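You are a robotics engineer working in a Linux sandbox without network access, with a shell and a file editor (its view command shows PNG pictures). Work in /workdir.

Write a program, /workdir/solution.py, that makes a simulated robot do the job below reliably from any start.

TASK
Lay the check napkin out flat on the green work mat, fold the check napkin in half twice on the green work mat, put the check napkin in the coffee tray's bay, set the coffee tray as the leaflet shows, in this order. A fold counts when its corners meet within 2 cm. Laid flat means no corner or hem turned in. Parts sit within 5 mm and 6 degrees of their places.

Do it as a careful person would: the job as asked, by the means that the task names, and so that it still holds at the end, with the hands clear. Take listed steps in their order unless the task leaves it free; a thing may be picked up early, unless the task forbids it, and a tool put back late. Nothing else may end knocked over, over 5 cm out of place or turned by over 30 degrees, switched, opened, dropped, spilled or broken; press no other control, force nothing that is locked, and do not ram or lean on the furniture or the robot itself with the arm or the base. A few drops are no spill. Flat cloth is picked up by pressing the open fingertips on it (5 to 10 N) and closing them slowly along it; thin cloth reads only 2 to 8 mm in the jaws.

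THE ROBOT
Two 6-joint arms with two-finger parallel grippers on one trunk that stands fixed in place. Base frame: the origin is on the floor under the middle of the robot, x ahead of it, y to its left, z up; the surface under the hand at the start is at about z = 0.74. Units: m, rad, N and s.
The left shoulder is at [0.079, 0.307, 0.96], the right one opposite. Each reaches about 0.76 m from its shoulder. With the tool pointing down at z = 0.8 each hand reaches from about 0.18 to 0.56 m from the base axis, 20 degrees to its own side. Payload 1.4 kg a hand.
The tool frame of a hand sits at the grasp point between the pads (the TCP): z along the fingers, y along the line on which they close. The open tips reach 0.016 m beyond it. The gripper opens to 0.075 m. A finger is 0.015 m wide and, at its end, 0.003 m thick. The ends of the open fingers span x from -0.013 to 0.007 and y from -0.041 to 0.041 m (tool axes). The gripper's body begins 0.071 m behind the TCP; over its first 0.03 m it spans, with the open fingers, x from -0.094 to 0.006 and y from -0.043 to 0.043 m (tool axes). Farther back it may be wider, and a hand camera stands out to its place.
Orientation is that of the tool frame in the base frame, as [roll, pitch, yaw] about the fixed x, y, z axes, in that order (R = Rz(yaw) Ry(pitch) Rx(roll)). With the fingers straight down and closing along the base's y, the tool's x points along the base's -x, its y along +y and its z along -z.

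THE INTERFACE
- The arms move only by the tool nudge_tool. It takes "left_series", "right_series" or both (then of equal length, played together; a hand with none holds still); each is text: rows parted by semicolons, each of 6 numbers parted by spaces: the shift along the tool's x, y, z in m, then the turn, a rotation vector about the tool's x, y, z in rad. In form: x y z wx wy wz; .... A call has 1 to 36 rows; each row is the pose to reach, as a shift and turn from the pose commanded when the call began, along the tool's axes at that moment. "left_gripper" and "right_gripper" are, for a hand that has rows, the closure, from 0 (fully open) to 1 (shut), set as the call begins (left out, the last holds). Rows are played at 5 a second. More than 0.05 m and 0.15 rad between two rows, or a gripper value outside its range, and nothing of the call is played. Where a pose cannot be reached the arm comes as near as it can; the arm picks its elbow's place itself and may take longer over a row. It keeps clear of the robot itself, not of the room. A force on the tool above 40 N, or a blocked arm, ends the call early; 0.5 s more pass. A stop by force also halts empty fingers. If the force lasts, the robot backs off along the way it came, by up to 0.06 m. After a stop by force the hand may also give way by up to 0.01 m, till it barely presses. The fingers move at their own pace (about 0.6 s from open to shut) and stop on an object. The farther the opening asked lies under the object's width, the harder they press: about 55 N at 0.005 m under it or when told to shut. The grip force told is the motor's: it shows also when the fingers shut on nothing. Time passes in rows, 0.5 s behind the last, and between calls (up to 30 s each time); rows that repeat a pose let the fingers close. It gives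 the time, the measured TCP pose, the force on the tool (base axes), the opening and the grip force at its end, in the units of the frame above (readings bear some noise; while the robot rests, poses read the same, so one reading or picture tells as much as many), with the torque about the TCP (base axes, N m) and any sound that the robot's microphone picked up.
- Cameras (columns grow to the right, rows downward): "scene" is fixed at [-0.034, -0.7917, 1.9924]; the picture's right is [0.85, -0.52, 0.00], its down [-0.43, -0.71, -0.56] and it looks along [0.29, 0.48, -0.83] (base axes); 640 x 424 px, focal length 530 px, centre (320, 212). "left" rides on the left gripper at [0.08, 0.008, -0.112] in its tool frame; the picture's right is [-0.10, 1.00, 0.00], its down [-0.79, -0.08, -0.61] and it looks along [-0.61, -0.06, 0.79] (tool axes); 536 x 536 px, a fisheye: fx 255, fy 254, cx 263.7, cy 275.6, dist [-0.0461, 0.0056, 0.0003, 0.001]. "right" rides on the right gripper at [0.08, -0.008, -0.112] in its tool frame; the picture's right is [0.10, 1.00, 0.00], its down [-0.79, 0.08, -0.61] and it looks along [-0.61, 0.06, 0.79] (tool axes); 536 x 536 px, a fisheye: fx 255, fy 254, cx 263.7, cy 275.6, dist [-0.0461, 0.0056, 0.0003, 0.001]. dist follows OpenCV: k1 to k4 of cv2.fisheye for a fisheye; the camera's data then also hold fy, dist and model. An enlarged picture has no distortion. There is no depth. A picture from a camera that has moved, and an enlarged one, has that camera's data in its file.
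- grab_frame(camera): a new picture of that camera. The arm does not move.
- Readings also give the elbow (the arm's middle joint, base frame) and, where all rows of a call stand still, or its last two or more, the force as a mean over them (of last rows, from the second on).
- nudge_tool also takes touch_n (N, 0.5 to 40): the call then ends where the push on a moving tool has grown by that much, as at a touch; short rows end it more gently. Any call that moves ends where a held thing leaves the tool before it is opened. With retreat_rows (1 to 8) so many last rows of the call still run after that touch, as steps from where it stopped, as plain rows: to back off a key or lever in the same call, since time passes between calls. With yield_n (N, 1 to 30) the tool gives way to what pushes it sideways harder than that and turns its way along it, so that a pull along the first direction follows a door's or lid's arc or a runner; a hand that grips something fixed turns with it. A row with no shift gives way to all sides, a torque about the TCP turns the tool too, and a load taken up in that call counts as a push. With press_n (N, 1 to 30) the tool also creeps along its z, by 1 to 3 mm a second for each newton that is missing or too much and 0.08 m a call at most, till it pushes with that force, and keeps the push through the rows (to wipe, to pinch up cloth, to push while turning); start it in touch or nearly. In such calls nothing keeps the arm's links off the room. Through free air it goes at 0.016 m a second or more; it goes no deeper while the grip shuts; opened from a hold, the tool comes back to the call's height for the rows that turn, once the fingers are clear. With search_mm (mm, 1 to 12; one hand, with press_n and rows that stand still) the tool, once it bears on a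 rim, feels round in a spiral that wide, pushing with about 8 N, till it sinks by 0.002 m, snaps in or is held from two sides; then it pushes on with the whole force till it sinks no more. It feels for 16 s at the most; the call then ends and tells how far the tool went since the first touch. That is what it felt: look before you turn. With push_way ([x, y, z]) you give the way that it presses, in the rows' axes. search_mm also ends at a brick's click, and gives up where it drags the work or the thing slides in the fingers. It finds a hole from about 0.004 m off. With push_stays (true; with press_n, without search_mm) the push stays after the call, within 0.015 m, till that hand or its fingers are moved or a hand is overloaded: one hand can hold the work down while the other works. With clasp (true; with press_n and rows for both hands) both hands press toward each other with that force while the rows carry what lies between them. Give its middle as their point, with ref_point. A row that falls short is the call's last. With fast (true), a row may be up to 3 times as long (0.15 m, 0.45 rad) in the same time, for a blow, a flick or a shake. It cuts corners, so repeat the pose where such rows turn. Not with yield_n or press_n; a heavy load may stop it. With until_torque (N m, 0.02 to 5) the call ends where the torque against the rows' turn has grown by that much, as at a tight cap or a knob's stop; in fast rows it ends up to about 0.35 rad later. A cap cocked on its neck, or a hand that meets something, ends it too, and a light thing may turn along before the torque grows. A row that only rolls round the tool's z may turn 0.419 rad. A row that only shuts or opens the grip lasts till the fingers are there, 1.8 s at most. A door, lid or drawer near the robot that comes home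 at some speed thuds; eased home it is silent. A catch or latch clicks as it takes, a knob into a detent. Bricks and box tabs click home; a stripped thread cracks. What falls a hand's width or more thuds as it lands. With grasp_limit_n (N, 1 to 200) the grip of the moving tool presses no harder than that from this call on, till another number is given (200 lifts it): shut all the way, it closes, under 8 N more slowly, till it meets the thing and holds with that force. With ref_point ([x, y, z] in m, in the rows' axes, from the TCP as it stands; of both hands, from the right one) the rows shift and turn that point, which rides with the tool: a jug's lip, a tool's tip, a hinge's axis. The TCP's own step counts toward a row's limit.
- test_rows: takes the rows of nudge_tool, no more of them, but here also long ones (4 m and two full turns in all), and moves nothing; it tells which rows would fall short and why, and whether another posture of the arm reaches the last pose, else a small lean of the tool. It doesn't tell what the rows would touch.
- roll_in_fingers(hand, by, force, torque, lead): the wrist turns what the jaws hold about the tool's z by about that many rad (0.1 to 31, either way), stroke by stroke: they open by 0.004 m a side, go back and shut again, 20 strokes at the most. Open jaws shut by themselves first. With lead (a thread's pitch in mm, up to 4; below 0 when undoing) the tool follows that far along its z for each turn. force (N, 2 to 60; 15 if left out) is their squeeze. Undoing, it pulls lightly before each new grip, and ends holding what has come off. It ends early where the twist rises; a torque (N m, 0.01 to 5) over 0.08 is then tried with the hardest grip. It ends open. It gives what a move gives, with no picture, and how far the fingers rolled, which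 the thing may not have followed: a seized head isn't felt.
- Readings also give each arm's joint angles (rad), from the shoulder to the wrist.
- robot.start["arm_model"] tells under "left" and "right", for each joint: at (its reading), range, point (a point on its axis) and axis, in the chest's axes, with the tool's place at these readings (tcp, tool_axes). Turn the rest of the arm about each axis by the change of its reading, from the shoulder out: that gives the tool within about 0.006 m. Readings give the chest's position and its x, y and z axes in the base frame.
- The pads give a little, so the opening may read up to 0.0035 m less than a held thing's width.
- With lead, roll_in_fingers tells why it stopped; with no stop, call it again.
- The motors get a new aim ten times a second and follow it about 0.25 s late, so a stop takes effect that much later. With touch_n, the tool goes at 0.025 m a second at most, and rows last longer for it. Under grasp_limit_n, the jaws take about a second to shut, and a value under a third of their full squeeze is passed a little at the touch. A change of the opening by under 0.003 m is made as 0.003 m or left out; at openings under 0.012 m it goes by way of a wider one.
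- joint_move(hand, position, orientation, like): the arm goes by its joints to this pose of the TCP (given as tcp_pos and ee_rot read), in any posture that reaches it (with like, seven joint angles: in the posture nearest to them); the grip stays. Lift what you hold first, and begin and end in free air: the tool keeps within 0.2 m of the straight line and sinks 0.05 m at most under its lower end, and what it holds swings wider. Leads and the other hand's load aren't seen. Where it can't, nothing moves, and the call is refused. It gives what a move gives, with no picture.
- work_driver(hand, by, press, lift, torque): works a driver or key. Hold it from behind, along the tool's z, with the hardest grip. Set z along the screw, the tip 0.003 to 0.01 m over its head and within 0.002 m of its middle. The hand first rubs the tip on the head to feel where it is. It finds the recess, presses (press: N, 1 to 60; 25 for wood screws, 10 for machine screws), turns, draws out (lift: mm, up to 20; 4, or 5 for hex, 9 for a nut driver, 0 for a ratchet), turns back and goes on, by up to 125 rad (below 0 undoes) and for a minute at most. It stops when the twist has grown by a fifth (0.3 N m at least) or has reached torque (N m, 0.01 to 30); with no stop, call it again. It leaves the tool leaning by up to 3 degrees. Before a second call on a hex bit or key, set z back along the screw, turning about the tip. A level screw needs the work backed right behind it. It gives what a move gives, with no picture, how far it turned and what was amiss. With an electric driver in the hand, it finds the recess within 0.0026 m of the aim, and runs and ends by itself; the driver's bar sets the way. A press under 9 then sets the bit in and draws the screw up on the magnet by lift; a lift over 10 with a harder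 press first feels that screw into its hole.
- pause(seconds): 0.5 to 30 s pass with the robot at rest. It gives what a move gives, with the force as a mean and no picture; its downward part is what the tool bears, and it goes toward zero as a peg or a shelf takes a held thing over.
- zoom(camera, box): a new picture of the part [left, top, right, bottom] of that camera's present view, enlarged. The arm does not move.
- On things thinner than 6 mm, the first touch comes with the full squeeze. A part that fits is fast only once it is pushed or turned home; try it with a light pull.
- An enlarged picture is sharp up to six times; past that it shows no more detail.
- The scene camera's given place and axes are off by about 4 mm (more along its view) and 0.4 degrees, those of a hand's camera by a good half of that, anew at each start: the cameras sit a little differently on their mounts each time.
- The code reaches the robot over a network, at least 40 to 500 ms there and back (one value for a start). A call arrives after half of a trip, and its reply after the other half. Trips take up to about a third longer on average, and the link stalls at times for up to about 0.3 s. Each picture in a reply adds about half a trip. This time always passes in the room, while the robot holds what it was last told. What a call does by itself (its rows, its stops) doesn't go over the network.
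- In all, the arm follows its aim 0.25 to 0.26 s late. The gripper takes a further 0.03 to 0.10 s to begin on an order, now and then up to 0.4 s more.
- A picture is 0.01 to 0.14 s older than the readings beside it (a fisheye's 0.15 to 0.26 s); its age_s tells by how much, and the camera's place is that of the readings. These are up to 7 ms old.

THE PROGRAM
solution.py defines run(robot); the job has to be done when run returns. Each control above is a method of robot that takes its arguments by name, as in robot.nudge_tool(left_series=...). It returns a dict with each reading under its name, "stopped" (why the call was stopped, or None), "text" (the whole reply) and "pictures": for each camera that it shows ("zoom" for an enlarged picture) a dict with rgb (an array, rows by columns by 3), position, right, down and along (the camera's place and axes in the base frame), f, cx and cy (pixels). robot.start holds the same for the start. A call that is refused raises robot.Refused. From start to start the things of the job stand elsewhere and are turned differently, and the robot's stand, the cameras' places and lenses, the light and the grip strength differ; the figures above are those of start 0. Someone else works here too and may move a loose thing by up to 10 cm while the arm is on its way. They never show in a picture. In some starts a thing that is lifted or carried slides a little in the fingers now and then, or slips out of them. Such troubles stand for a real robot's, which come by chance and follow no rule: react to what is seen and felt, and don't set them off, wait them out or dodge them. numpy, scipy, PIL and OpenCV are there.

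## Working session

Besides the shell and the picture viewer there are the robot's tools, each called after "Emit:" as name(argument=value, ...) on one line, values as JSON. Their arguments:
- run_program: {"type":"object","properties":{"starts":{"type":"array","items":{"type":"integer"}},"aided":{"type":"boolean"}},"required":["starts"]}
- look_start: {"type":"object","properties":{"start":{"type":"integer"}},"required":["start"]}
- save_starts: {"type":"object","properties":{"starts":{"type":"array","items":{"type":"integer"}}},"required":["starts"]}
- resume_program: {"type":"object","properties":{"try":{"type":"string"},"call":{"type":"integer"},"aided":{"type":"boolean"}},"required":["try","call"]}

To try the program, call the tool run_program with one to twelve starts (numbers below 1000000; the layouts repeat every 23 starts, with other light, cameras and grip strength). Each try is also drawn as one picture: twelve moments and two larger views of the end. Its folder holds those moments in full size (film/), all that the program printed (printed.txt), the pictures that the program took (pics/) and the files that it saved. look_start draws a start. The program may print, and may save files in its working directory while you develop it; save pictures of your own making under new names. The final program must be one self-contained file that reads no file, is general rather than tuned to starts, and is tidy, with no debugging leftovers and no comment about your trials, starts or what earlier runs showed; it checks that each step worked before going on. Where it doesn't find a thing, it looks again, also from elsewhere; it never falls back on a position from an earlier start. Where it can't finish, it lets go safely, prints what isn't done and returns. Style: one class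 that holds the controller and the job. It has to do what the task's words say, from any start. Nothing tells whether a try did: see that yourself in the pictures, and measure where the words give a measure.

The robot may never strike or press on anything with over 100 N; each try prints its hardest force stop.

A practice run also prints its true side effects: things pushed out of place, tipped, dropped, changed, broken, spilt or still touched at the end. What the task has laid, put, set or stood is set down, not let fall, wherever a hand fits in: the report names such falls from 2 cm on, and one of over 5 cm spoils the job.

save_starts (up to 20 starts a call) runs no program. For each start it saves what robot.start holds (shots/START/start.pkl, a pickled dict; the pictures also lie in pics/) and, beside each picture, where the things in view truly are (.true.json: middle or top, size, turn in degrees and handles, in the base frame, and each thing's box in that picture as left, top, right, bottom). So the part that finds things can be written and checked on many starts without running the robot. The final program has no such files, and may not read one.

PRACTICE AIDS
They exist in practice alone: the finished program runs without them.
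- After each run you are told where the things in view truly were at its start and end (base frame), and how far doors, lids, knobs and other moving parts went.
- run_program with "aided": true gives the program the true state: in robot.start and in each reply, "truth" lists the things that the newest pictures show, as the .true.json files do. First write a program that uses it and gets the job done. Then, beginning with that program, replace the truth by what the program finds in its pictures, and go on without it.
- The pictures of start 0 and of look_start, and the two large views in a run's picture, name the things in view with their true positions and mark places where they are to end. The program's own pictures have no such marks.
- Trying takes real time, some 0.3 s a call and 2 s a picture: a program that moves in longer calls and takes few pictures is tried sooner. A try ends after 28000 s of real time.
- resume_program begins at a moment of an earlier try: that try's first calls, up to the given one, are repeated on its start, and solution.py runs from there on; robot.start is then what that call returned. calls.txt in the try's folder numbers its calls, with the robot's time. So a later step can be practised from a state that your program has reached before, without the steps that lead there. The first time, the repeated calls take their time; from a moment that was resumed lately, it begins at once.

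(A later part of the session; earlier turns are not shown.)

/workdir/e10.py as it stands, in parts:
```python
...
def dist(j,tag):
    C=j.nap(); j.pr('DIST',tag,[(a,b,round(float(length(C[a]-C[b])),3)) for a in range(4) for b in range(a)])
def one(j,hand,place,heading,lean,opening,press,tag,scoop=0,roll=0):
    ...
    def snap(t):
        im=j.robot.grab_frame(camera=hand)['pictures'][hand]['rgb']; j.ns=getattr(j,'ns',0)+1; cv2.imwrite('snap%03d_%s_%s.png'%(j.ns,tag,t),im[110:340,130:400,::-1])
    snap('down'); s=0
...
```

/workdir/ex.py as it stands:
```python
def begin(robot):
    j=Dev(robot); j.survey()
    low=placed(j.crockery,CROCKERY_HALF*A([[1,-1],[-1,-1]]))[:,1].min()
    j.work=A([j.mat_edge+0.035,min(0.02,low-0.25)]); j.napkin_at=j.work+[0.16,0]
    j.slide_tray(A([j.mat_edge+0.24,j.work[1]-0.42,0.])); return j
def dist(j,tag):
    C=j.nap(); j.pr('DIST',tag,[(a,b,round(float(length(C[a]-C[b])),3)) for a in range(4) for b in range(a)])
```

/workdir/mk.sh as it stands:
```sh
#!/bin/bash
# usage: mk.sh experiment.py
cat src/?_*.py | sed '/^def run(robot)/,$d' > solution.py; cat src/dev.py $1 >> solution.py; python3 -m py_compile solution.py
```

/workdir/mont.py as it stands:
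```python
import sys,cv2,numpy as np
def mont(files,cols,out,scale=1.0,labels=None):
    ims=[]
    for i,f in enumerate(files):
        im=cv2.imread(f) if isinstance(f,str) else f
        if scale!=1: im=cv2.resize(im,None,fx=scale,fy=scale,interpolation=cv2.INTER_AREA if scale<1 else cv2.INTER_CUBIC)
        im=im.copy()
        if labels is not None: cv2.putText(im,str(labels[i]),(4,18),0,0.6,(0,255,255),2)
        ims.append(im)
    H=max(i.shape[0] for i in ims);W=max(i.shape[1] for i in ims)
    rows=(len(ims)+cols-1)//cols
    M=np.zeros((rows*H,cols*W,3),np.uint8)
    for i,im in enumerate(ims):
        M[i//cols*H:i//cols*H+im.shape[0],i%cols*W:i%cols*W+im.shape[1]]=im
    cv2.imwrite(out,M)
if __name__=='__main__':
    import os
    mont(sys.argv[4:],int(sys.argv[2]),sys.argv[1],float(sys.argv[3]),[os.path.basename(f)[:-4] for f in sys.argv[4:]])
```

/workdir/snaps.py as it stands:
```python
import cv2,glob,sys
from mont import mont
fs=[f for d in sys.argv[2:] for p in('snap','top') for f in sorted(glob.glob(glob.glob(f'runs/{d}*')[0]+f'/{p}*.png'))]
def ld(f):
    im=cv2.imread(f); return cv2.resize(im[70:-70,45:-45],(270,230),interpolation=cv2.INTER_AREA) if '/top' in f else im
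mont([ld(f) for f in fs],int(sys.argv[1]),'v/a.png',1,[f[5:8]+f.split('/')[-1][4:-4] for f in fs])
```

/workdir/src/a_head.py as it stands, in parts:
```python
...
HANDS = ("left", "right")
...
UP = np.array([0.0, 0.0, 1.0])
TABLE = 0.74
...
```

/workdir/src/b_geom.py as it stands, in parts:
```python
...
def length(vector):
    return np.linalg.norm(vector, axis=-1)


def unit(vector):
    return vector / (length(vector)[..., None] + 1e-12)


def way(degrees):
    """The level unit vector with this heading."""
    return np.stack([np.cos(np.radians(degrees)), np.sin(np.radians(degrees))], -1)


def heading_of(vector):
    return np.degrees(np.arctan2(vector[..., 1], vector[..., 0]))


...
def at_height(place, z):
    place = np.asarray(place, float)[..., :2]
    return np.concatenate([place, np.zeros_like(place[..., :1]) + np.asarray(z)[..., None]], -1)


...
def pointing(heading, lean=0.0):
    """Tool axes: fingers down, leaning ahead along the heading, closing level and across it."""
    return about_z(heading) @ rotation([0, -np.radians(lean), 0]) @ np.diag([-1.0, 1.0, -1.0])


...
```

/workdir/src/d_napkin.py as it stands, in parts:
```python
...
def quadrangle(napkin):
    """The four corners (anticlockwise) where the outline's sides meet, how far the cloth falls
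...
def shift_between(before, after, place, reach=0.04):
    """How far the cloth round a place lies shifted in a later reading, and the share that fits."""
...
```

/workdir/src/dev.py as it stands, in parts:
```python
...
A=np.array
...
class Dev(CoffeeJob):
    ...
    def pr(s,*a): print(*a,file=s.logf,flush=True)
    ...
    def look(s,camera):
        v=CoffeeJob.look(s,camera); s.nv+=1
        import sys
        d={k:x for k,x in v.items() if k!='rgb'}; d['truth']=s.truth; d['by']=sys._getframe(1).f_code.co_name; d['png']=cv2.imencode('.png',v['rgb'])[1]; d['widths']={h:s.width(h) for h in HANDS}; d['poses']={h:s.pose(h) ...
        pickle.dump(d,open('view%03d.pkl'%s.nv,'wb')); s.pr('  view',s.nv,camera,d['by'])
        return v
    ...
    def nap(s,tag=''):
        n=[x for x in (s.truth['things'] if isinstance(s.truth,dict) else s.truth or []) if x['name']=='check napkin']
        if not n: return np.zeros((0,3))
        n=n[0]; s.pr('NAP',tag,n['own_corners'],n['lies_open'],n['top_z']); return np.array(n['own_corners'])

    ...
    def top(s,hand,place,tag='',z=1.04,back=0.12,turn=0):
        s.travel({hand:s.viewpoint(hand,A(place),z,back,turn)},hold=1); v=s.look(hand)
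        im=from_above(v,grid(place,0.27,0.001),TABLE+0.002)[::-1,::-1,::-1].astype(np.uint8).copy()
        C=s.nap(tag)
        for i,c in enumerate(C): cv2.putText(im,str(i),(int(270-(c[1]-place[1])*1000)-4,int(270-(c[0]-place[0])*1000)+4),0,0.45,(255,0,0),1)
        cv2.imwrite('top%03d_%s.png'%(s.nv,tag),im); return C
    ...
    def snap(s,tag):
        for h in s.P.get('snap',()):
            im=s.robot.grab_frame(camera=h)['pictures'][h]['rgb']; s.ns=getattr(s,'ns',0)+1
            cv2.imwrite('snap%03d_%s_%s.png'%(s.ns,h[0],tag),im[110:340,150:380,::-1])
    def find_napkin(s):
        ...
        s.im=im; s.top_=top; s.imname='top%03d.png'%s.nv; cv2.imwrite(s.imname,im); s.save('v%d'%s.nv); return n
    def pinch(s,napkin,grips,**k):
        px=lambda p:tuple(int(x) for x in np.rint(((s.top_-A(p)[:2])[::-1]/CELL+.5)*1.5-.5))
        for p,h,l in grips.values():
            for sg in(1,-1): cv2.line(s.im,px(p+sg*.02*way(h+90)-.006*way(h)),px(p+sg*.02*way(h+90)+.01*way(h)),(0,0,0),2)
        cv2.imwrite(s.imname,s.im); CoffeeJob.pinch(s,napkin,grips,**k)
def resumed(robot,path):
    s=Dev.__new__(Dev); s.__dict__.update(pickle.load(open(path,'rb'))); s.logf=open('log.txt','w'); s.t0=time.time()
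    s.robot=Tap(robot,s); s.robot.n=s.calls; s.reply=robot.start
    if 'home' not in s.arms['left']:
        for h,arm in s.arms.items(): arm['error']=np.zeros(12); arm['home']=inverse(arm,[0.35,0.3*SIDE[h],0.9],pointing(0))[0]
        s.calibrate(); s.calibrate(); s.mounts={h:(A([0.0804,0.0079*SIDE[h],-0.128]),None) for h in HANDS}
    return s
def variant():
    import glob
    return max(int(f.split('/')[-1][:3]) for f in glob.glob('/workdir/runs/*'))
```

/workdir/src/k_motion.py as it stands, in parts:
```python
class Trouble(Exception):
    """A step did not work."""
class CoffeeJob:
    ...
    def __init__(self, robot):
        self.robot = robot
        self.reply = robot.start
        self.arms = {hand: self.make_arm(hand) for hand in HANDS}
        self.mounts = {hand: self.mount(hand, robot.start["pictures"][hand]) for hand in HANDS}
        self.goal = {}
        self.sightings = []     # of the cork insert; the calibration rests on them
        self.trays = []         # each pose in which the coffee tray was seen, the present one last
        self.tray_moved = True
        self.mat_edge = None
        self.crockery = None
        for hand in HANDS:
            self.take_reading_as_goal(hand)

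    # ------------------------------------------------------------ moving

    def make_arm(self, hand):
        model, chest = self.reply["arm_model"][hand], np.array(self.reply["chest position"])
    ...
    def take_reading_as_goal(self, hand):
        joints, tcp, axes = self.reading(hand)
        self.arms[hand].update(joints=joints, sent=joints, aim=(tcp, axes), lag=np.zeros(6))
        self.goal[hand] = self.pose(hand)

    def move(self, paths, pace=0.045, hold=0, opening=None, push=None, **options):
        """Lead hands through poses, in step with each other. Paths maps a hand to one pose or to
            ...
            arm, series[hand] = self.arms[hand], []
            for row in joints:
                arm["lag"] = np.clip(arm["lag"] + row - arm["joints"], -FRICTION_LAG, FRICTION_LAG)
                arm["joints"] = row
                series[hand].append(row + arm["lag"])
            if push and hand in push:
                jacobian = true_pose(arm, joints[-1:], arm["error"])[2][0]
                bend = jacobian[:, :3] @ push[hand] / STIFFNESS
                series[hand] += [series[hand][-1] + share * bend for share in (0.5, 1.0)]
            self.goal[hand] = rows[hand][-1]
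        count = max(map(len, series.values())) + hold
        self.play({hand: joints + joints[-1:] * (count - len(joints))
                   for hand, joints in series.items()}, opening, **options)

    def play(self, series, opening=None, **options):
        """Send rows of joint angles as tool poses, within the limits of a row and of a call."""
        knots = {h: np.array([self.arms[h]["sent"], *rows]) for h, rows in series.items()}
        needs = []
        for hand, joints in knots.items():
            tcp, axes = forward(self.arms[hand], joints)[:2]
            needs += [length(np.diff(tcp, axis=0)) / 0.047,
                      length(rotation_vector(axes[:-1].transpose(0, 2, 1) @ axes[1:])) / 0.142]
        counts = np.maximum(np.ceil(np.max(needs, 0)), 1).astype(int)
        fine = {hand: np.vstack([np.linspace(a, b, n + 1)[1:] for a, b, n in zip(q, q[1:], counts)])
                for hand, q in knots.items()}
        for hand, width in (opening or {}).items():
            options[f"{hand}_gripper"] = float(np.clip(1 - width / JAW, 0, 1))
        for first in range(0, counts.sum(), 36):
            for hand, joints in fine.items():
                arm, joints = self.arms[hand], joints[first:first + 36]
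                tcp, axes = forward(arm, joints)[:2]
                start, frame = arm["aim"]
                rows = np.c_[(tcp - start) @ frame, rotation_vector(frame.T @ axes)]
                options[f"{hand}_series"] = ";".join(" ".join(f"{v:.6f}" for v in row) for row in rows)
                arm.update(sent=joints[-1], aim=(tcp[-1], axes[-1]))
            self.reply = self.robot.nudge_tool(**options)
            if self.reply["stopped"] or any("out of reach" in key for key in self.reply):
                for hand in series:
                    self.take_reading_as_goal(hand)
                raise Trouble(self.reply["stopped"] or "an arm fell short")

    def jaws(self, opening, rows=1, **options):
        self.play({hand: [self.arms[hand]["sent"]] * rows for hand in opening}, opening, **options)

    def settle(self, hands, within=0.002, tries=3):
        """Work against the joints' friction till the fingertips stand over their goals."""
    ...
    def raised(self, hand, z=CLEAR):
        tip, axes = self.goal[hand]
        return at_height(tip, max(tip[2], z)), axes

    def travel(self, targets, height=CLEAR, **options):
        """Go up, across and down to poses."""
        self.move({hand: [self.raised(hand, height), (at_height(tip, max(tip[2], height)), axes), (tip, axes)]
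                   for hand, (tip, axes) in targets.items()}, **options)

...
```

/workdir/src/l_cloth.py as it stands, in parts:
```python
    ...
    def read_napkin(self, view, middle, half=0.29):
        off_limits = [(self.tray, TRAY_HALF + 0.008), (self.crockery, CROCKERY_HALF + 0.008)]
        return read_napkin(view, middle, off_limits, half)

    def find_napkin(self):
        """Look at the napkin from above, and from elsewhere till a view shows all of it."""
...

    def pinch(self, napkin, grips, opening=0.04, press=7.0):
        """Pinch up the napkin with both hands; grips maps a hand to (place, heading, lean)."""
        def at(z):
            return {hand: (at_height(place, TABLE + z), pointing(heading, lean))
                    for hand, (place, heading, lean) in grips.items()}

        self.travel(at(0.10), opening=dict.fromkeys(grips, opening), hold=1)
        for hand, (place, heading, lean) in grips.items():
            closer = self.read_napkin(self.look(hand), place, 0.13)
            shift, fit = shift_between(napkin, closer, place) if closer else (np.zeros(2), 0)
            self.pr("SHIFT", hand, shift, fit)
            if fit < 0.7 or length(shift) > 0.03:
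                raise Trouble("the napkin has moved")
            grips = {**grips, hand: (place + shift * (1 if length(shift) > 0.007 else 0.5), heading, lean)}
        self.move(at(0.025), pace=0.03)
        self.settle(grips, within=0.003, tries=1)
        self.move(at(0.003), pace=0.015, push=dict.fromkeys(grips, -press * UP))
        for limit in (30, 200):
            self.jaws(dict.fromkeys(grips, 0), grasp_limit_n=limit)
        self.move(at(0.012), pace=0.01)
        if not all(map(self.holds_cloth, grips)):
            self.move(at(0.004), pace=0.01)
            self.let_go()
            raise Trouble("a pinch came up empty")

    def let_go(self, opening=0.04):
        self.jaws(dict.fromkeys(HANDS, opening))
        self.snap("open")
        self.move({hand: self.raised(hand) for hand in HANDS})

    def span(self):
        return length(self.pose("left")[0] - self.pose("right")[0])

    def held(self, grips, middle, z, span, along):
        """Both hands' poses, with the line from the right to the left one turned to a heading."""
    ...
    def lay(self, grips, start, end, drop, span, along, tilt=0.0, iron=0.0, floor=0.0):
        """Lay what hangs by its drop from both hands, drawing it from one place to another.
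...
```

```bash
cd /workdir && grep -hE "VARIANT|RESULT|NAP|END|TROUBLE|jaws<one|one<" runs/02[7-8]_start19/log.txt | cut -c1-150; python3 snaps.py 5 027 028
```

```text
VARIANT 1
  one<run c128 t 214.1 4 l [0.491 0.067 0.801] err [ 1. -0.  1.] F [1.1, -0.2, 1.2] w 0.0396 0.1
  one<run c129 t 215.4 6 l [0.489 0.067 0.766] err [-0. -0.  1.] F [-1.9, 0.9, 1.0] w 0.0396 0.1
  one<run c130 t 217.0 9 l [0.487 0.068 0.74 ] err [-3.  1. -3.] F [0.6, 1.1, 24.2] w 0.0396 0.2
  jaws<one c132 t 220.9 31 l [0.488 0.067 0.739] err [-1. -0. -4.] F [0.2, 0.5, 22.9] w 0.002 30.7
  jaws<one c133 t 222.0 37 l [0.489 0.066 0.739] err [-0. -1. -4.] F [-1.1, 0.4, 22.5] w 0.0018 59.5
  one<run c135 t 224.4 51 l [0.491 0.067 0.789] err [ 2. -0. -1.] F [1.5, -0.6, -0.7] w 0.0018 58.7
RESULT 22N 0.0018
NAP  [[0.349, 0.162, 0.746], [0.39, 0.165, 0.741], [0.623, 0.045, 0.741], [0.628, 0.014, 0.742]] 0.48 0.801
  one<run c137 t 226.3 59 l [0.493 0.065 0.75 ] err [ 3. -2.  4.] F [0.0, 0.2, 1.1] w 0.0018 58.7
  jaws<one c138 t 227.5 64 l [0.488 0.067 0.744] err [-1. -0. -2.] F [-2.3, 0.7, 2.0] w 0.0396 0.1
  one<run c139 t 228.9 68 l [0.49  0.067 0.821] err [ 0. -1.  1.] F [-1.7, 1.7, -0.5] w 0.0398 0.1
  one<run c141 t 231.5 72 l [0.403 0.118 0.8  ] err [-0. -1. -0.] F [-0.4, -0.1, 0.7] w 0.0748 0.2
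  one<run c142 t 232.7 73 l [0.403 0.118 0.765] err [-0. -1.  0.] F [0.5, 0.1, 0.9] w 0.0748 0.1
  one<run c143 t 234.3 78 l [0.4   0.118 0.741] err [-3. -0. -2.] F [0.1, 0.2, 15.2] w 0.0748 0.0
  jaws<one c145 t 238.8 97 l [0.401 0.119 0.741] err [-2. -0. -2.] F [0.2, -1.2, 14.5] w 0.0028 30.7
  jaws<one c146 t 240.4 102 l [0.401 0.118 0.741] err [-2. -0. -2.] F [-1.5, 0.2, 14.4] w 0.0026 58.8
  one<run c148 t 242.6 116 l [0.403 0.118 0.789] err [-0. -1. -1.] F [0.1, 0.2, -0.4] w 0.0026 59.1
RESULT wide 0.0026
NAP  [[0.408, 0.138, 0.747], [0.415, 0.148, 0.78], [0.609, 0.064, 0.741], [0.612, 0.04, 0.741]] 0.41 0.814
  one<run c150 t 244.5 129 l [0.404 0.117 0.749] err [ 1. -2.  3.] F [-1.0, 0.9, 1.5] w 0.0026 59.3
  jaws<one c151 t 245.9 133 l [0.401 0.118 0.744] err [-2. -0. -2.] F [-0.3, 0.0, 0.6] w 0.0748 0.1
  one<run c152 t 247.3 135 l [0.404 0.118 0.821] err [ 1. -1.  1.] F [-1.0, -0.3, -0.1] w 0.0748 0.1
NAP look [[0.407, 0.147, 0.741], [0.397, 0.164, 0.741], [0.609, 0.064, 0.741], [0.612, 0.04, 0.741]] 0.44 0.773
VARIANT 0
  one<run c128 t 212.7 2 l [0.489 0.062 0.805] err [ 2. -1.  5.] F [1.9, -0.7, 0.7] w 0.0516 0.1
  one<run c129 t 213.9 3 l [0.487 0.062 0.767] err [ 0. -1.  2.] F [0.1, -0.4, 1.0] w 0.0516 0.1
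  one<run c130 t 215.6 5 l [0.488 0.061 0.742] err [ 1. -2. -1.] F [1.5, 1.6, 8.0] w 0.0516 0.2
  one<run c132 t 217.4 12 l [0.484 0.058 0.741] err [ 1.  0. -2.] F [0.8, 0.9, 10.5] w 0.0384 0.1
  one<run c133 t 218.8 16 l [0.48  0.052 0.742] err [-0.  0. -1.] F [0.3, 0.9, 9.4] w 0.0252 0.1
  one<run c134 t 220.3 20 l [0.476 0.045 0.742] err [-1. -2. -1.] F [2.7, -0.8, 9.6] w 0.0126 2.7
  one<run c135 t 221.8 24 l [0.476 0.044 0.742] err [ 2.  4. -1.] F [0.5, 0.3, 8.3] w 0.0026 30.6
  jaws<one c136 t 223.4 28 l [0.476 0.044 0.742] err [ 2.  4. -1.] F [-2.2, 2.8, 8.0] w 0.0024 59.1
  one<run c138 t 225.7 36 l [0.473 0.041 0.788] err [-1.  1. -2.] F [0.4, -0.2, -0.6] w 0.0024 59.5
RESULT scoop 0.0024
NAP  [[0.37, 0.16, 0.741], [0.384, 0.159, 0.741], [0.61, 0.026, 0.741], [0.606, 0.022, 0.741]] 0.41 0.809
  one<run c140 t 227.6 42 l [0.477 0.038 0.754] err [ 3. -3.  8.] F [-3.4, 2.6, 0.7] w 0.0024 59.0
  jaws<one c141 t 229.1 45 l [0.475 0.039 0.75 ] err [ 1. -2.  4.] F [-0.8, 0.7, 0.5] w 0.052 0.1
  one<run c142 t 230.4 48 l [0.473 0.04  0.816] err [-1. -1. -4.] F [2.7, -1.6, -1.0] w 0.052 0.1
NAP look [[0.365, 0.162, 0.741], [0.377, 0.164, 0.742], [0.625, 0.016, 0.741], [0.62, 0.014, 0.741]] 0.46 0.764
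```

View /workdir/v/a.png

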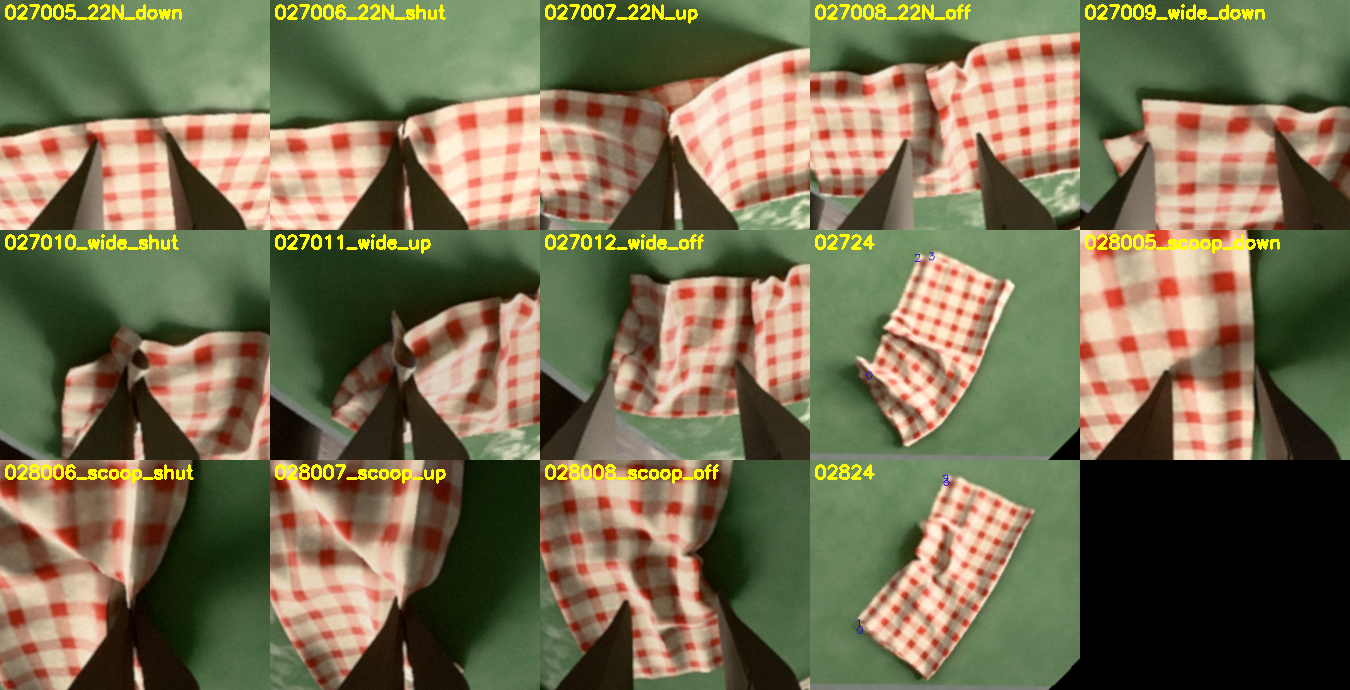

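```bash
cd /workdir
python3 - <<'E'
s=open('src/l_cloth.py').read()
a=s.index("    def pinch(self"); b=s.index("    def let_go")
s=s[:a]+'''    def pinch(self, napkin, grips, openings=None, slides=None, press=7.0):
        """Pinch up the napkin; grips maps a hand to (place, heading, lean). A hand that has a
        slide moves by that while it closes, so that one fingertip stays where it is."""
        openings, slides = {hand: (openings or {}).get(hand, 0.04) for hand in grips}, slides or {}

        def at(z, share=0.0):
            return {hand: (at_height(place + share * slides.get(hand, 0), TABLE + z), pointing(heading, lean))
                    for hand, (place, heading, lean) in grips.items()}

        self.travel(at(0.10), opening=openings, hold=1)
        for hand, (place, heading, lean) in grips.items():
            closer = self.read_napkin(self.look(hand), place, 0.13)
            shift, fit = shift_between(napkin, closer, place) if closer else (np.zeros(2), 0)
            self.pr("SHIFT", hand, shift, fit)
            if fit < 0.7 or length(shift) > 0.03:
                raise Trouble("the napkin has moved")
            grips = {**grips, hand: (place + shift * (1 if length(shift) > 0.007 else 0.5), heading, lean)}
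        self.move(at(0.025), pace=0.03)
        self.settle(grips, within=0.003, tries=1)
        pressing = dict.fromkeys(grips, -press * UP)
        self.move(at(0.003), pace=0.015, push=pressing)
        self.snap("press")
        for share in (0.25, 0.5, 0.75, 1) if slides else (1,):
            self.move(at(0.003, share), push=pressing, grasp_limit_n=30,
                      opening={hand: (1 - share) * width for hand, width in openings.items()})
        self.jaws(dict.fromkeys(grips, 0), grasp_limit_n=200)
        self.snap("shut")
        self.move(at(0.012, 1), pace=0.01)
        if not all(map(self.holds_cloth, grips)):
            self.move(at(0.004, 1), pace=0.01)
            self.let_go()
            raise Trouble("a pinch came up empty")

'''+s[b:]
open('src/l_cloth.py','w').write(s)
s=open('src/k_motion.py').read()
s=s.replace("""                series[hand] += [series[hand][-1] + share * bend for share in (0.5, 1.0)]
""","""                series[hand][-1] = series[hand][-1] + (len(joints) == 1) * bend
                series[hand] += [series[hand][-1] + share * bend for share in (0.5, 1.0) if len(joints) > 1]
""")
open('src/k_motion.py','w').write(s)
s=open('src/dev.py').read()
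s=s.replace("def pinch(s,napkin,grips,**k):","def pinch(s,napkin,grips,*a,**k):").replace("CoffeeJob.pinch(s,napkin,grips,**k)","CoffeeJob.pinch(s,napkin,grips,*a,**k)").replace("im[110:340,150:380,::-1]","im[110:340,130:400,::-1]")
open('src/dev.py','w').write(s)
E
cat > e.py <<'E'
def fold2(j,n,mode,op):
    corners=quadrangle(n)[0]; mid=(corners+np.roll(corners,1,0))/2
    i=(unit(mid-mid.mean(0))@way(60)).argmax(); F,S=mid[i],mid[i-2]; line=heading_of(F-S); u=way(line)
    grips={'right':(S+0.016*u,line,30)}
    if mode=='scoop':
        grips['left']=(F-(op/2-0.003)*u,line-90,0)
        j.pinch(n,grips,{'left':op},{'left':-op/2*u})
    else:
        R=pointing(line+180,10); p=F+A([-.007,-.005])
        j.travel({'left':(at_height(p-.016*u,TABLE+.025),R)},opening={'left':.04}); j.move({'left':(at_height(p-.016*u,TABLE+.004),R)},pace=.015,push={'left':-3*UP}); j.snap('pre')
        for d in np.arange(.005,op+.001,.005): j.move({'left':(at_height(p-(.016+d)*u,TABLE+.004),R)},push={'left':-3*UP})
        j.snap('dragged'); j.move({'left':j.raised('left',TABLE+.03)}); j.snap('lifted'); j.nap('dragged')
        grips['left']=(F-0.005*u,line+180,20)
        j.pinch(n,grips)
    grips={h:(j.goal[h][0][:2],)+grips[h][1:] for h in HANDS}
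    l,r=(grips[h][0] for h in HANDS); span=length(l-r)
    j.move(j.held(grips,(l+r)/2,0.205,span,line),pace=0.025); j.pr('SPAN',span,j.span()); j.nap('hang'); j.snap('hang')
    end=j.work+[0.03,0]
    j.lay(grips,end+[0.21,0],end,0.18,span,90); j.napkin_at=end+[.08,0]
def run(robot):
    j=resumed(robot,'/workdir/runs/025_start19/state_v23.pkl'); k=variant(); V=[('scoop',.046),('scoop',.028),('drag',.02)][k%3]; j.P={'snap':('left',)}; j.pr('VARIANT',V)
    try:
        n=j.find_napkin(); fold2(j,n,*V); n=j.find_napkin(); dist(j,'fold2')
    except Trouble as t: j.pr('END',t)
E
cat ex.py e.py > e10.py; ./mk.sh e10.py
```

```text
(no output)
```

Emit:
resume_program(try="025_start19", call=127, aided=true)

```text
start 19: the program ran to its end; ended at 272 s after 48 calls; force stops 0; side effects: none; picture: runs/029_start19/film.png
truly, at the start (base frame, m): check napkin middle [0.481, 0.035, 0.763], its own corners [[0.52, 0.163, 0.743], [0.489, 0.046, 0.74], [0.372, -0.06, 0.741], [0.527, 0.026, 0.751]], 20% lying open; coffee tray's bay top [0.449, -0.318, 0.746], turned -87.0 degrees; coffee tray middle [0.544, -0.313, 0.75], turned -87.0 degrees; blue coffee beaker middle [0.341, 0.409, 0.771], turned -86.0 degrees; blue coffee beaker middle [0.431, 0.329, 0.771], turned -86.0 degrees; cream pourer middle [0.516, 0.335, 0.778], turned -86.0 degrees; small tumbler middle [0.511, 0.42, 0.782], turned -86.0 degrees; small tumbler middle [0.601, 0.34, 0.782], turned -86.0 degrees; yellow sugar pot middle [0.426, 0.414, 0.77], turned -86.0 degrees; sugar pot lid middle [0.347, 0.324, 0.759], turned -86.0 degrees; crockery tray middle [0.471, 0.375, 0.746], turned -86.0 degrees
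truly, at the end (base frame, m): check napkin middle [0.41, -0.028, 0.749], its own corners [[0.478, -0.004, 0.741], [0.443, 0.098, 0.741], [0.479, 0.093, 0.741], [0.482, -0.157, 0.74]], 34% lying open; green work mat top [0.52, 0.05, 0.74], turned 0.0 degrees; coffee tray middle [0.498, -0.394, 0.75], turned -89.0 degrees; blue coffee beaker middle [0.341, 0.409, 0.771], turned -86.0 degrees; blue coffee beaker middle [0.431, 0.329, 0.771], turned -86.0 degrees; cream pourer middle [0.516, 0.335, 0.778], turned -86.0 degrees; small tumbler middle [0.511, 0.42, 0.782], turned -86.0 degrees; small tumbler middle [0.601, 0.34, 0.782], turned -86.0 degrees; yellow sugar pot middle [0.426, 0.414, 0.77], turned -86.0 degrees; sugar pot lid middle [0.347, 0.324, 0.759], turned -86.0 degrees; crockery tray middle [0.471, 0.375, 0.746], turned -86.0 degrees
```

Emit:
resume_program(try="025_start19", call=127, aided=true)

```text
start 19: the program ran to its end; ended at 240 s after 27 calls; force stops 0; side effects: ct napkin is still touched; picture: runs/030_start19/film.png
truly, at the start (base frame, m): check napkin middle [0.481, 0.035, 0.763], its own corners [[0.52, 0.163, 0.743], [0.489, 0.046, 0.74], [0.372, -0.06, 0.741], [0.527, 0.026, 0.751]], 20% lying open; coffee tray's bay top [0.449, -0.318, 0.746], turned -87.0 degrees; coffee tray middle [0.544, -0.313, 0.75], turned -87.0 degrees; blue coffee beaker middle [0.341, 0.409, 0.771], turned -86.0 degrees; blue coffee beaker middle [0.431, 0.329, 0.771], turned -86.0 degrees; cream pourer middle [0.516, 0.335, 0.778], turned -86.0 degrees; small tumbler middle [0.511, 0.42, 0.782], turned -86.0 degrees; small tumbler middle [0.601, 0.34, 0.782], turned -86.0 degrees; yellow sugar pot middle [0.426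, 0.414, 0.77], turned -86.0 degrees; sugar pot lid middle [0.347, 0.324, 0.759], turned -86.0 degrees; crockery tray middle [0.471, 0.375, 0.746], turned -86.0 degrees
truly, at the end (base frame, m): check napkin middle [0.451, 0.01, 0.743], its own corners [[0.341, 0.155, 0.741], [0.353, 0.156, 0.742], [0.632, -0.012, 0.741], [0.625, -0.005, 0.741]], 46% lying open; green work mat top [0.52, 0.05, 0.74], turned 0.0 degrees; coffee tray's bay top [0.403, -0.396, 0.746], turned -89.0 degrees; coffee tray middle [0.498, -0.394, 0.75], turned -89.0 degrees; blue coffee beaker middle [0.341, 0.409, 0.771], turned -86.0 degrees; blue coffee beaker middle [0.431, 0.329, 0.771], turned -86.0 degrees; cream pourer middle [0.516, 0.335, 0.778], turned -86.0 degrees; small tumbler middle [0.511, 0.42, 0.782], turned -86.0 degrees; small tumbler middle [0.601, 0.34, 0.782], turned -86.0 degrees; yellow sugar pot middle [0.426, 0.414, 0.77], turned -86.0 degrees; sugar pot lid middle [0.347, 0.324, 0.759], turned -86.0 degrees; crockery tray middle [0.471, 0.375, 0.746], turned -86.0 degrees; coffee tray leaflet middle [0.817, 0.218, 0.873], turned -87.0 degrees
```

Emit:
resume_program(try="025_start19", call=127, aided=true)

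```text
start 19: the program ran to its end; ended at 257 s after 37 calls; force stops 0; side effects: none; picture: runs/031_start19/film.png
truly, at the start (base frame, m): check napkin middle [0.481, 0.035, 0.763], its own corners [[0.52, 0.163, 0.743], [0.489, 0.046, 0.74], [0.372, -0.06, 0.741], [0.527, 0.026, 0.751]], 20% lying open; coffee tray's bay top [0.449, -0.318, 0.746], turned -87.0 degrees; coffee tray middle [0.544, -0.313, 0.75], turned -87.0 degrees; blue coffee beaker middle [0.341, 0.409, 0.771], turned -86.0 degrees; blue coffee beaker middle [0.431, 0.329, 0.771], turned -86.0 degrees; cream pourer middle [0.516, 0.335, 0.778], turned -86.0 degrees; small tumbler middle [0.511, 0.42, 0.782], turned -86.0 degrees; small tumbler middle [0.601, 0.34, 0.782], turned -86.0 degrees; yellow sugar pot middle [0.426, 0.414, 0.77], turned -86.0 degrees; sugar pot lid middle [0.347, 0.324, 0.759], turned -86.0 degrees; crockery tray middle [0.471, 0.375, 0.746], turned -86.0 degrees
truly, at the end (base frame, m): check napkin middle [0.409, -0.014, 0.751], its own corners [[0.458, 0.048, 0.744], [0.429, 0.109, 0.741], [0.475, 0.107, 0.741], [0.529, -0.085, 0.748]], 33% lying open; green work mat top [0.52, 0.05, 0.74], turned 0.0 degrees; coffee tray middle [0.498, -0.394, 0.75], turned -89.0 degrees; blue coffee beaker middle [0.341, 0.409, 0.771], turned -86.0 degrees; blue coffee beaker middle [0.431, 0.329, 0.771], turned -86.0 degrees; cream pourer middle [0.516, 0.335, 0.778], turned -86.0 degrees; small tumbler middle [0.511, 0.42, 0.782], turned -86.0 degrees; small tumbler middle [0.601, 0.34, 0.782], turned -86.0 degrees; yellow sugar pot middle [0.426, 0.414, 0.77], turned -86.0 degrees; sugar pot lid middle [0.347, 0.324, 0.759], turned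 -86.0 degrees; crockery tray middle [0.471, 0.375, 0.746], turned -86.0 degrees
```

```bash
cd /workdir && grep -hE "VARIANT|DIST|NAP (h|d|l)|SHIFT|END|TROUBLE|jaws<pinch" runs/0{29,30,31}_start19/log.txt | cut -c1-170; python3 snaps.py 7 029 030 031
```

```text
VARIANT ('drag', 0.02)
NAP look [[0.339, 0.161, 0.743], [0.352, 0.165, 0.744], [0.641, -0.006, 0.741], [0.632, 0.001, 0.741]] 0.5 0.756
NAP dragged [[0.341, 0.159, 0.742], [0.354, 0.162, 0.743], [0.638, -0.004, 0.741], [0.629, 0.002, 0.741]] 0.5 0.753
SHIFT right [0.    0.002] 0.9856649
SHIFT left [-0.01  -0.006] 0.97803026
  jaws<pinch c156 t 245.4 60 r [ 0.428 -0.041  0.745] err [-0. -1.  2.] F [-0.1, -0.7, 12.9] w 0.0016 58.6
  jaws<pinch c156 t 245.4 60 l [0.491 0.072 0.743] err [ 1. -0. -0.] F [0.4, 0.1, 9.1] w 0.0018 59.2
NAP hang [[0.418, 0.014, 0.741], [0.476, 0.084, 0.79], [0.501, 0.06, 0.786], [0.389, -0.097, 0.741]] 0.15 0.955
NAP look [[0.478, -0.004, 0.741], [0.443, 0.098, 0.741], [0.479, 0.093, 0.741], [0.482, -0.157, 0.74]] 0.34 0.776
DIST fold2 [(1, 0, 0.108), (2, 0, 0.097), (2, 1, 0.036), (3, 0, 0.153), (3, 1, 0.258), (3, 2, 0.25)]
VARIANT ('scoop', 0.046)
NAP look [[0.339, 0.161, 0.743], [0.352, 0.165, 0.744], [0.641, -0.006, 0.741], [0.632, 0.001, 0.741]] 0.5 0.756
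SHIFT right [0.002 0.006] 0.98581684
SHIFT left [-0.006 -0.002] 0.98603225
TROUBLE stopped in row 1 (left hand): the held thing left the tool; the commanded pose is now the measured one []
END stopped in row 1 (left hand): the held thing left the tool; the commanded pose is now the measured one
VARIANT ('scoop', 0.028)
NAP look [[0.339, 0.161, 0.743], [0.352, 0.165, 0.744], [0.641, -0.006, 0.741], [0.632, 0.001, 0.741]] 0.5 0.756
SHIFT right [0.    0.006] 0.98603714
SHIFT left [-0.006 -0.002] 0.98112553
  jaws<pinch c150 t 236.7 63 r [ 0.426 -0.036  0.745] err [-2.  2.  2.] F [-0.9, -1.2, 11.4] w 0.002 33.9
  jaws<pinch c150 t 236.7 63 l [0.489 0.065 0.742] err [ 3.  4. -1.] F [-0.7, 1.9, 6.2] w 0.0016 32.9
NAP hang [[0.417, 0.04, 0.741], [0.473, 0.08, 0.801], [0.565, 0.042, 0.834], [0.433, -0.09, 0.741]] 0.18 0.953
NAP look [[0.458, 0.048, 0.744], [0.429, 0.109, 0.741], [0.475, 0.107, 0.741], [0.529, -0.085, 0.748]] 0.33 0.777
DIST fold2 [(1, 0, 0.068), (2, 0, 0.061), (2, 1, 0.046), (3, 0, 0.151), (3, 1, 0.218), (3, 2, 0.2)]
```

View /workdir/v/a.png

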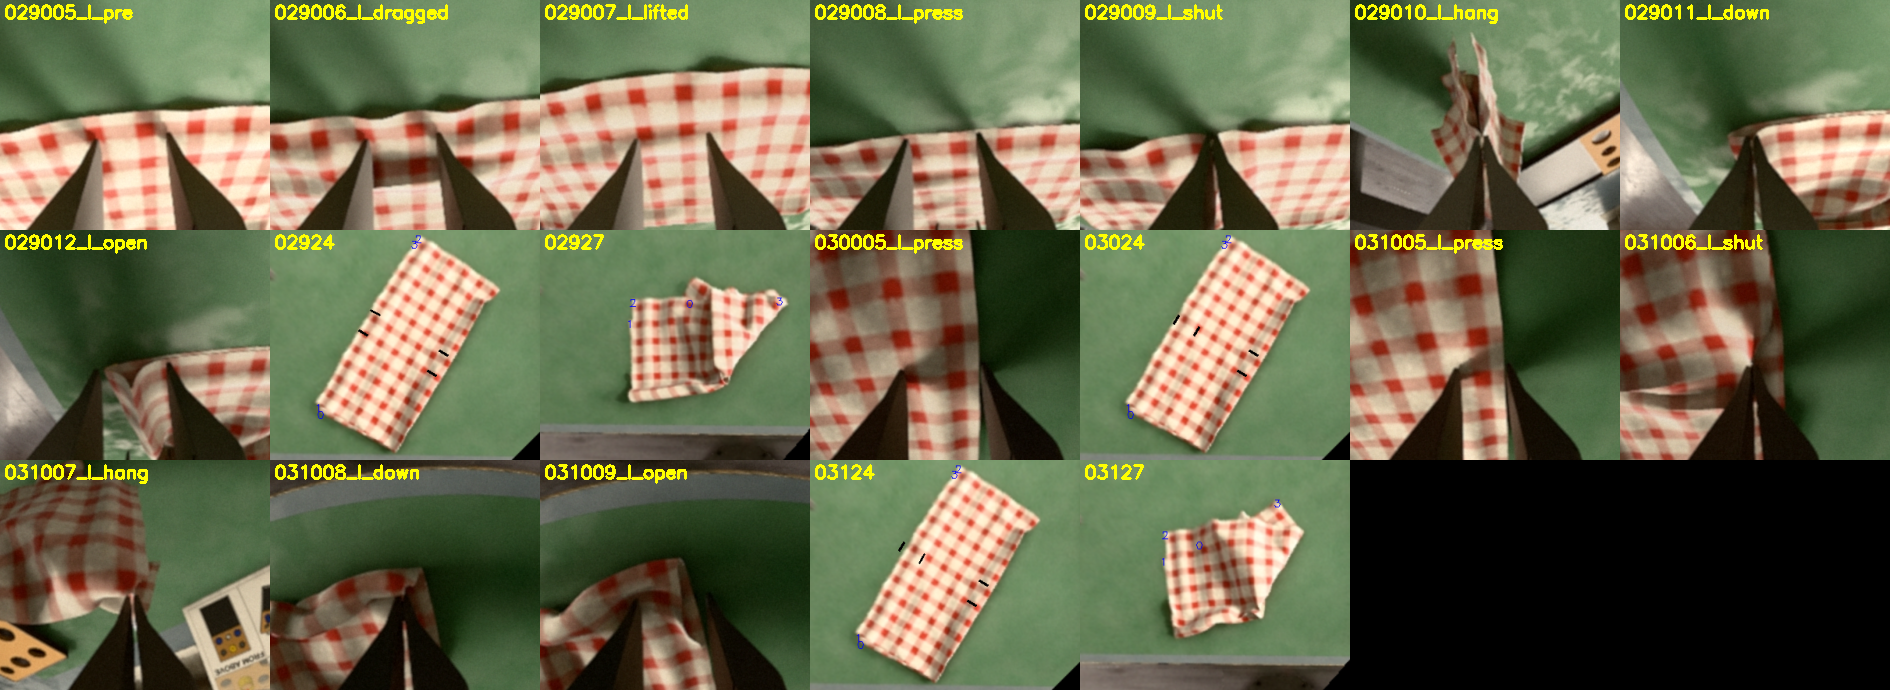

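```bash
cd /workdir
python3 - <<'E'
s=open('src/l_cloth.py').read()
s=s.replace("""        for share in (0.25, 0.5, 0.75, 1) if slides else (1,):
            self.move(at(0.003, share), push=pressing, grasp_limit_n=30,
                      opening={hand: (1 - share) * width for hand, width in openings.items()})
        self.jaws(dict.fromkeys(grips, 0), grasp_limit_n=200)
""","""        for share in (0.25, 0.5, 0.75, 1) if slides else ():
            self.move(at(0.003, share), push=pressing, slips=True)
            self.jaws({hand: (1 - share) * openings[hand] for hand in slides}, grasp_limit_n=30)
        for limit in (30, 200):
            self.jaws(dict.fromkeys(grips, 0), grasp_limit_n=limit)
""")
open('src/l_cloth.py','w').write(s)
s=open('src/k_motion.py').read()
s=s.replace("def play(self, series, opening=None, **options):","def play(self, series, opening=None, slips=False, **options):")
s=s.replace("""                    self.take_reading_as_goal(hand)
                raise Trouble(""","""                    self.take_reading_as_goal(hand)
                if slips and "left the tool" in (self.reply["stopped"] or ""):
                    self.pr("SLIP")
                    return self.play({hand: [joints[-1]] for hand, joints in fine.items()})
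                raise Trouble(""")
open('src/k_motion.py','w').write(s)
s=open('e.py').read()
s=s.replace("[('scoop',.046),('scoop',.028),('drag',.02)][k%3]","[('scoop',.046),('scoop',.056)][k%2]")
open('e.py','w').write(s)
E
cat ex.py e.py > e10.py; ./mk.sh e10.py
```

```text
(no output)
```

Emit:
resume_program(try="025_start19", call=127, aided=true)

```text
start 19: the program ran to its end; ended at 268 s after 46 calls; force stops 0; side effects: none; picture: runs/032_start19/film.png
truly, at the start (base frame, m): check napkin middle [0.481, 0.035, 0.763], its own corners [[0.52, 0.163, 0.743], [0.489, 0.046, 0.74], [0.372, -0.06, 0.741], [0.527, 0.026, 0.751]], 20% lying open; coffee tray's bay top [0.449, -0.318, 0.746], turned -87.0 degrees; coffee tray middle [0.544, -0.313, 0.75], turned -87.0 degrees; blue coffee beaker middle [0.341, 0.409, 0.771], turned -86.0 degrees; blue coffee beaker middle [0.431, 0.329, 0.771], turned -86.0 degrees; cream pourer middle [0.516, 0.335, 0.778], turned -86.0 degrees; small tumbler middle [0.511, 0.42, 0.782], turned -86.0 degrees; small tumbler middle [0.601, 0.34, 0.782], turned -86.0 degrees; yellow sugar pot middle [0.426, 0.414, 0.77], turned -86.0 degrees; sugar pot lid middle [0.347, 0.324, 0.759], turned -86.0 degrees; crockery tray middle [0.471, 0.375, 0.746], turned -86.0 degrees
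truly, at the end (base frame, m): check napkin middle [0.41, 0.002, 0.751], its own corners [[0.429, 0.027, 0.745], [0.399, 0.103, 0.741], [0.478, 0.073, 0.741], [0.521, 0.002, 0.741]], 29% lying open; green work mat top [0.52, 0.05, 0.74], turned 0.0 degrees; coffee tray middle [0.498, -0.394, 0.75], turned -89.0 degrees; blue coffee beaker middle [0.341, 0.409, 0.771], turned -86.0 degrees; blue coffee beaker middle [0.431, 0.329, 0.771], turned -86.0 degrees; cream pourer middle [0.516, 0.335, 0.778], turned -86.0 degrees; small tumbler middle [0.511, 0.42, 0.782], turned -86.0 degrees; small tumbler middle [0.601, 0.34, 0.782], turned -86.0 degrees; yellow sugar pot middle [0.426, 0.414, 0.77], turned -86.0 degrees; sugar pot lid middle [0.347, 0.324, 0.759], turned -86.0 degrees; crockery tray middle [0.471, 0.375, 0.746], turned -86.0 degrees
```

Emit:
resume_program(try="025_start19", call=127, aided=true)

```text
start 19: the program ran to its end; ended at 265 s after 43 calls; force stops 0; side effects: none; picture: runs/033_start19/film.png
truly, at the start (base frame, m): check napkin middle [0.481, 0.035, 0.763], its own corners [[0.52, 0.163, 0.743], [0.489, 0.046, 0.74], [0.372, -0.06, 0.741], [0.527, 0.026, 0.751]], 20% lying open; coffee tray's bay top [0.449, -0.318, 0.746], turned -87.0 degrees; coffee tray middle [0.544, -0.313, 0.75], turned -87.0 degrees; blue coffee beaker middle [0.341, 0.409, 0.771], turned -86.0 degrees; blue coffee beaker middle [0.431, 0.329, 0.771], turned -86.0 degrees; cream pourer middle [0.516, 0.335, 0.778], turned -86.0 degrees; small tumbler middle [0.511, 0.42, 0.782], turned -86.0 degrees; small tumbler middle [0.601, 0.34, 0.782], turned -86.0 degrees; yellow sugar pot middle [0.426, 0.414, 0.77], turned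 -86.0 degrees; sugar pot lid middle [0.347, 0.324, 0.759], turned -86.0 degrees; crockery tray middle [0.471, 0.375, 0.746], turned -86.0 degrees
truly, at the end (base frame, m): check napkin middle [0.38, 0.018, 0.75], its own corners [[0.358, 0.087, 0.741], [0.342, 0.08, 0.741], [0.468, 0.109, 0.741], [0.467, 0.096, 0.741]], 24% lying open; green work mat top [0.52, 0.05, 0.74], turned 0.0 degrees; coffee tray middle [0.498, -0.394, 0.75], turned -89.0 degrees; blue coffee beaker middle [0.341, 0.409, 0.771], turned -86.0 degrees; blue coffee beaker middle [0.431, 0.329, 0.771], turned -86.0 degrees; cream pourer middle [0.516, 0.335, 0.778], turned -86.0 degrees; small tumbler middle [0.511, 0.42, 0.782], turned -86.0 degrees; small tumbler middle [0.601, 0.34, 0.782], turned -86.0 degrees; yellow sugar pot middle [0.426, 0.414, 0.77], turned -86.0 degrees; sugar pot lid middle [0.347, 0.324, 0.759], turned -86.0 degrees; crockery tray middle [0.471, 0.375, 0.746], turned -86.0 degrees
```

```bash
cd /workdir && grep -hE "VARIANT|DIST|NAP (h|d|l)|SHIFT|END|SLIP|SPAN|TROUBLE|jaws<pinch" runs/0{32,33}_start19/log.txt | cut -c1-170; python3 snaps.py 7 032 033
```

```text
VARIANT ('scoop', 0.046)
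NAP look [[0.339, 0.161, 0.743], [0.352, 0.165, 0.744], [0.641, -0.006, 0.741], [0.632, 0.001, 0.741]] 0.5 0.756
SHIFT right [0.002 0.006] 0.98710716
SHIFT left [-0.004 -0.002] 0.98623127
  jaws<pinch c146 t 230.7 53 l [0.487 0.06  0.742] err [-1.  1. -1.] F [0.1, 1.9, 8.5] w 0.0332 0.1
  jaws<pinch c148 t 233.2 66 l [0.484 0.057 0.742] err [ 0.  2. -1.] F [-0.5, 1.3, 8.3] w 0.0232 0.0
  jaws<pinch c150 t 235.9 81 l [0.482 0.052 0.742] err [ 0.  2. -1.] F [1.4, 1.2, 9.2] w 0.012 11.0
  jaws<pinch c152 t 238.4 94 l [0.481 0.051 0.742] err [ 2.  6. -1.] F [0.0, 1.4, 9.8] w 0.009 29.5
  jaws<pinch c153 t 241.7 120 r [ 0.428 -0.037  0.745] err [-2.  2.  2.] F [-1.6, -0.1, 11.4] w 0.0018 30.7
  jaws<pinch c153 t 241.7 120 l [0.481 0.051 0.742] err [ 2.  6. -1.] F [1.3, 0.2, 9.6] w 0.0088 29.0
  jaws<pinch c154 t 243.1 132 r [ 0.428 -0.037  0.745] err [-2.  2.  2.] F [-0.8, -2.2, 11.5] w 0.0016 58.9
  jaws<pinch c154 t 243.1 132 l [0.481 0.051 0.742] err [ 2.  6. -1.] F [1.6, 1.1, 8.2] w 0.0088 28.5
SPAN 0.096775456399606 0.09564692657988075
NAP hang [[0.4, 0.032, 0.741], [0.457, 0.085, 0.806], [0.491, 0.06, 0.83], [0.482, -0.056, 0.741]] 0.16 0.963
NAP look [[0.429, 0.027, 0.745], [0.399, 0.103, 0.741], [0.478, 0.073, 0.741], [0.521, 0.002, 0.741]] 0.29 0.777
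DIST fold2 [(1, 0, 0.082), (2, 0, 0.067), (2, 1, 0.085), (3, 0, 0.095), (3, 1, 0.158), (3, 2, 0.083)]
VARIANT ('scoop', 0.056)
NAP look [[0.339, 0.161, 0.743], [0.352, 0.165, 0.744], [0.641, -0.006, 0.741], [0.632, 0.001, 0.741]] 0.5 0.756
SHIFT right [0.002 0.006] 0.98657626
SHIFT left [-0.004 -0.002] 0.9863003
  jaws<pinch c146 t 230.8 57 l [0.483 0.056 0.742] err [-1.  1. -1.] F [-0.6, 1.9, 8.7] w 0.0412 0.1
  jaws<pinch c148 t 233.3 73 l [0.48  0.05  0.742] err [-1.  1. -1.] F [-0.9, 2.5, 8.2] w 0.0268 0.0
  jaws<pinch c150 t 236.0 88 l [0.476 0.045 0.742] err [-1.  3. -1.] F [0.7, 0.6, 9.2] w 0.014 1.7
  jaws<pinch c152 t 238.7 104 l [0.476 0.044 0.742] err [ 3.  8. -1.] F [2.8, 0.3, 9.6] w 0.0024 34.2
  jaws<pinch c153 t 241.1 119 r [ 0.428 -0.038  0.745] err [-2.  1.  2.] F [0.7, 0.3, 10.8] w 0.0016 58.6
  jaws<pinch c153 t 241.1 119 l [0.476 0.044 0.742] err [ 3.  8. -1.] F [2.7, -0.4, 9.9] w 0.0024 34.2
  jaws<pinch c154 t 242.6 128 r [ 0.428 -0.038  0.745] err [-2.  1.  2.] F [-0.8, -0.2, 11.1] w 0.0016 58.9
  jaws<pinch c154 t 242.6 128 l [0.476 0.044 0.742] err [ 3.  8. -1.] F [2.7, 1.0, 8.7] w 0.0022 58.9
SPAN 0.08677562717352791 0.08602672241141494
NAP hang [[0.423, 0.09, 0.799], [0.434, 0.1, 0.82], [0.522, 0.063, 0.84], [0.525, 0.051, 0.835]] 0.14 0.962
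NAP look [[0.358, 0.087, 0.741], [0.342, 0.08, 0.741], [0.468, 0.109, 0.741], [0.467, 0.096, 0.741]] 0.24 0.774
DIST fold2 [(1, 0, 0.017), (2, 0, 0.112), (2, 1, 0.129), (3, 0, 0.109), (3, 1, 0.126), (3, 2, 0.013)]
```

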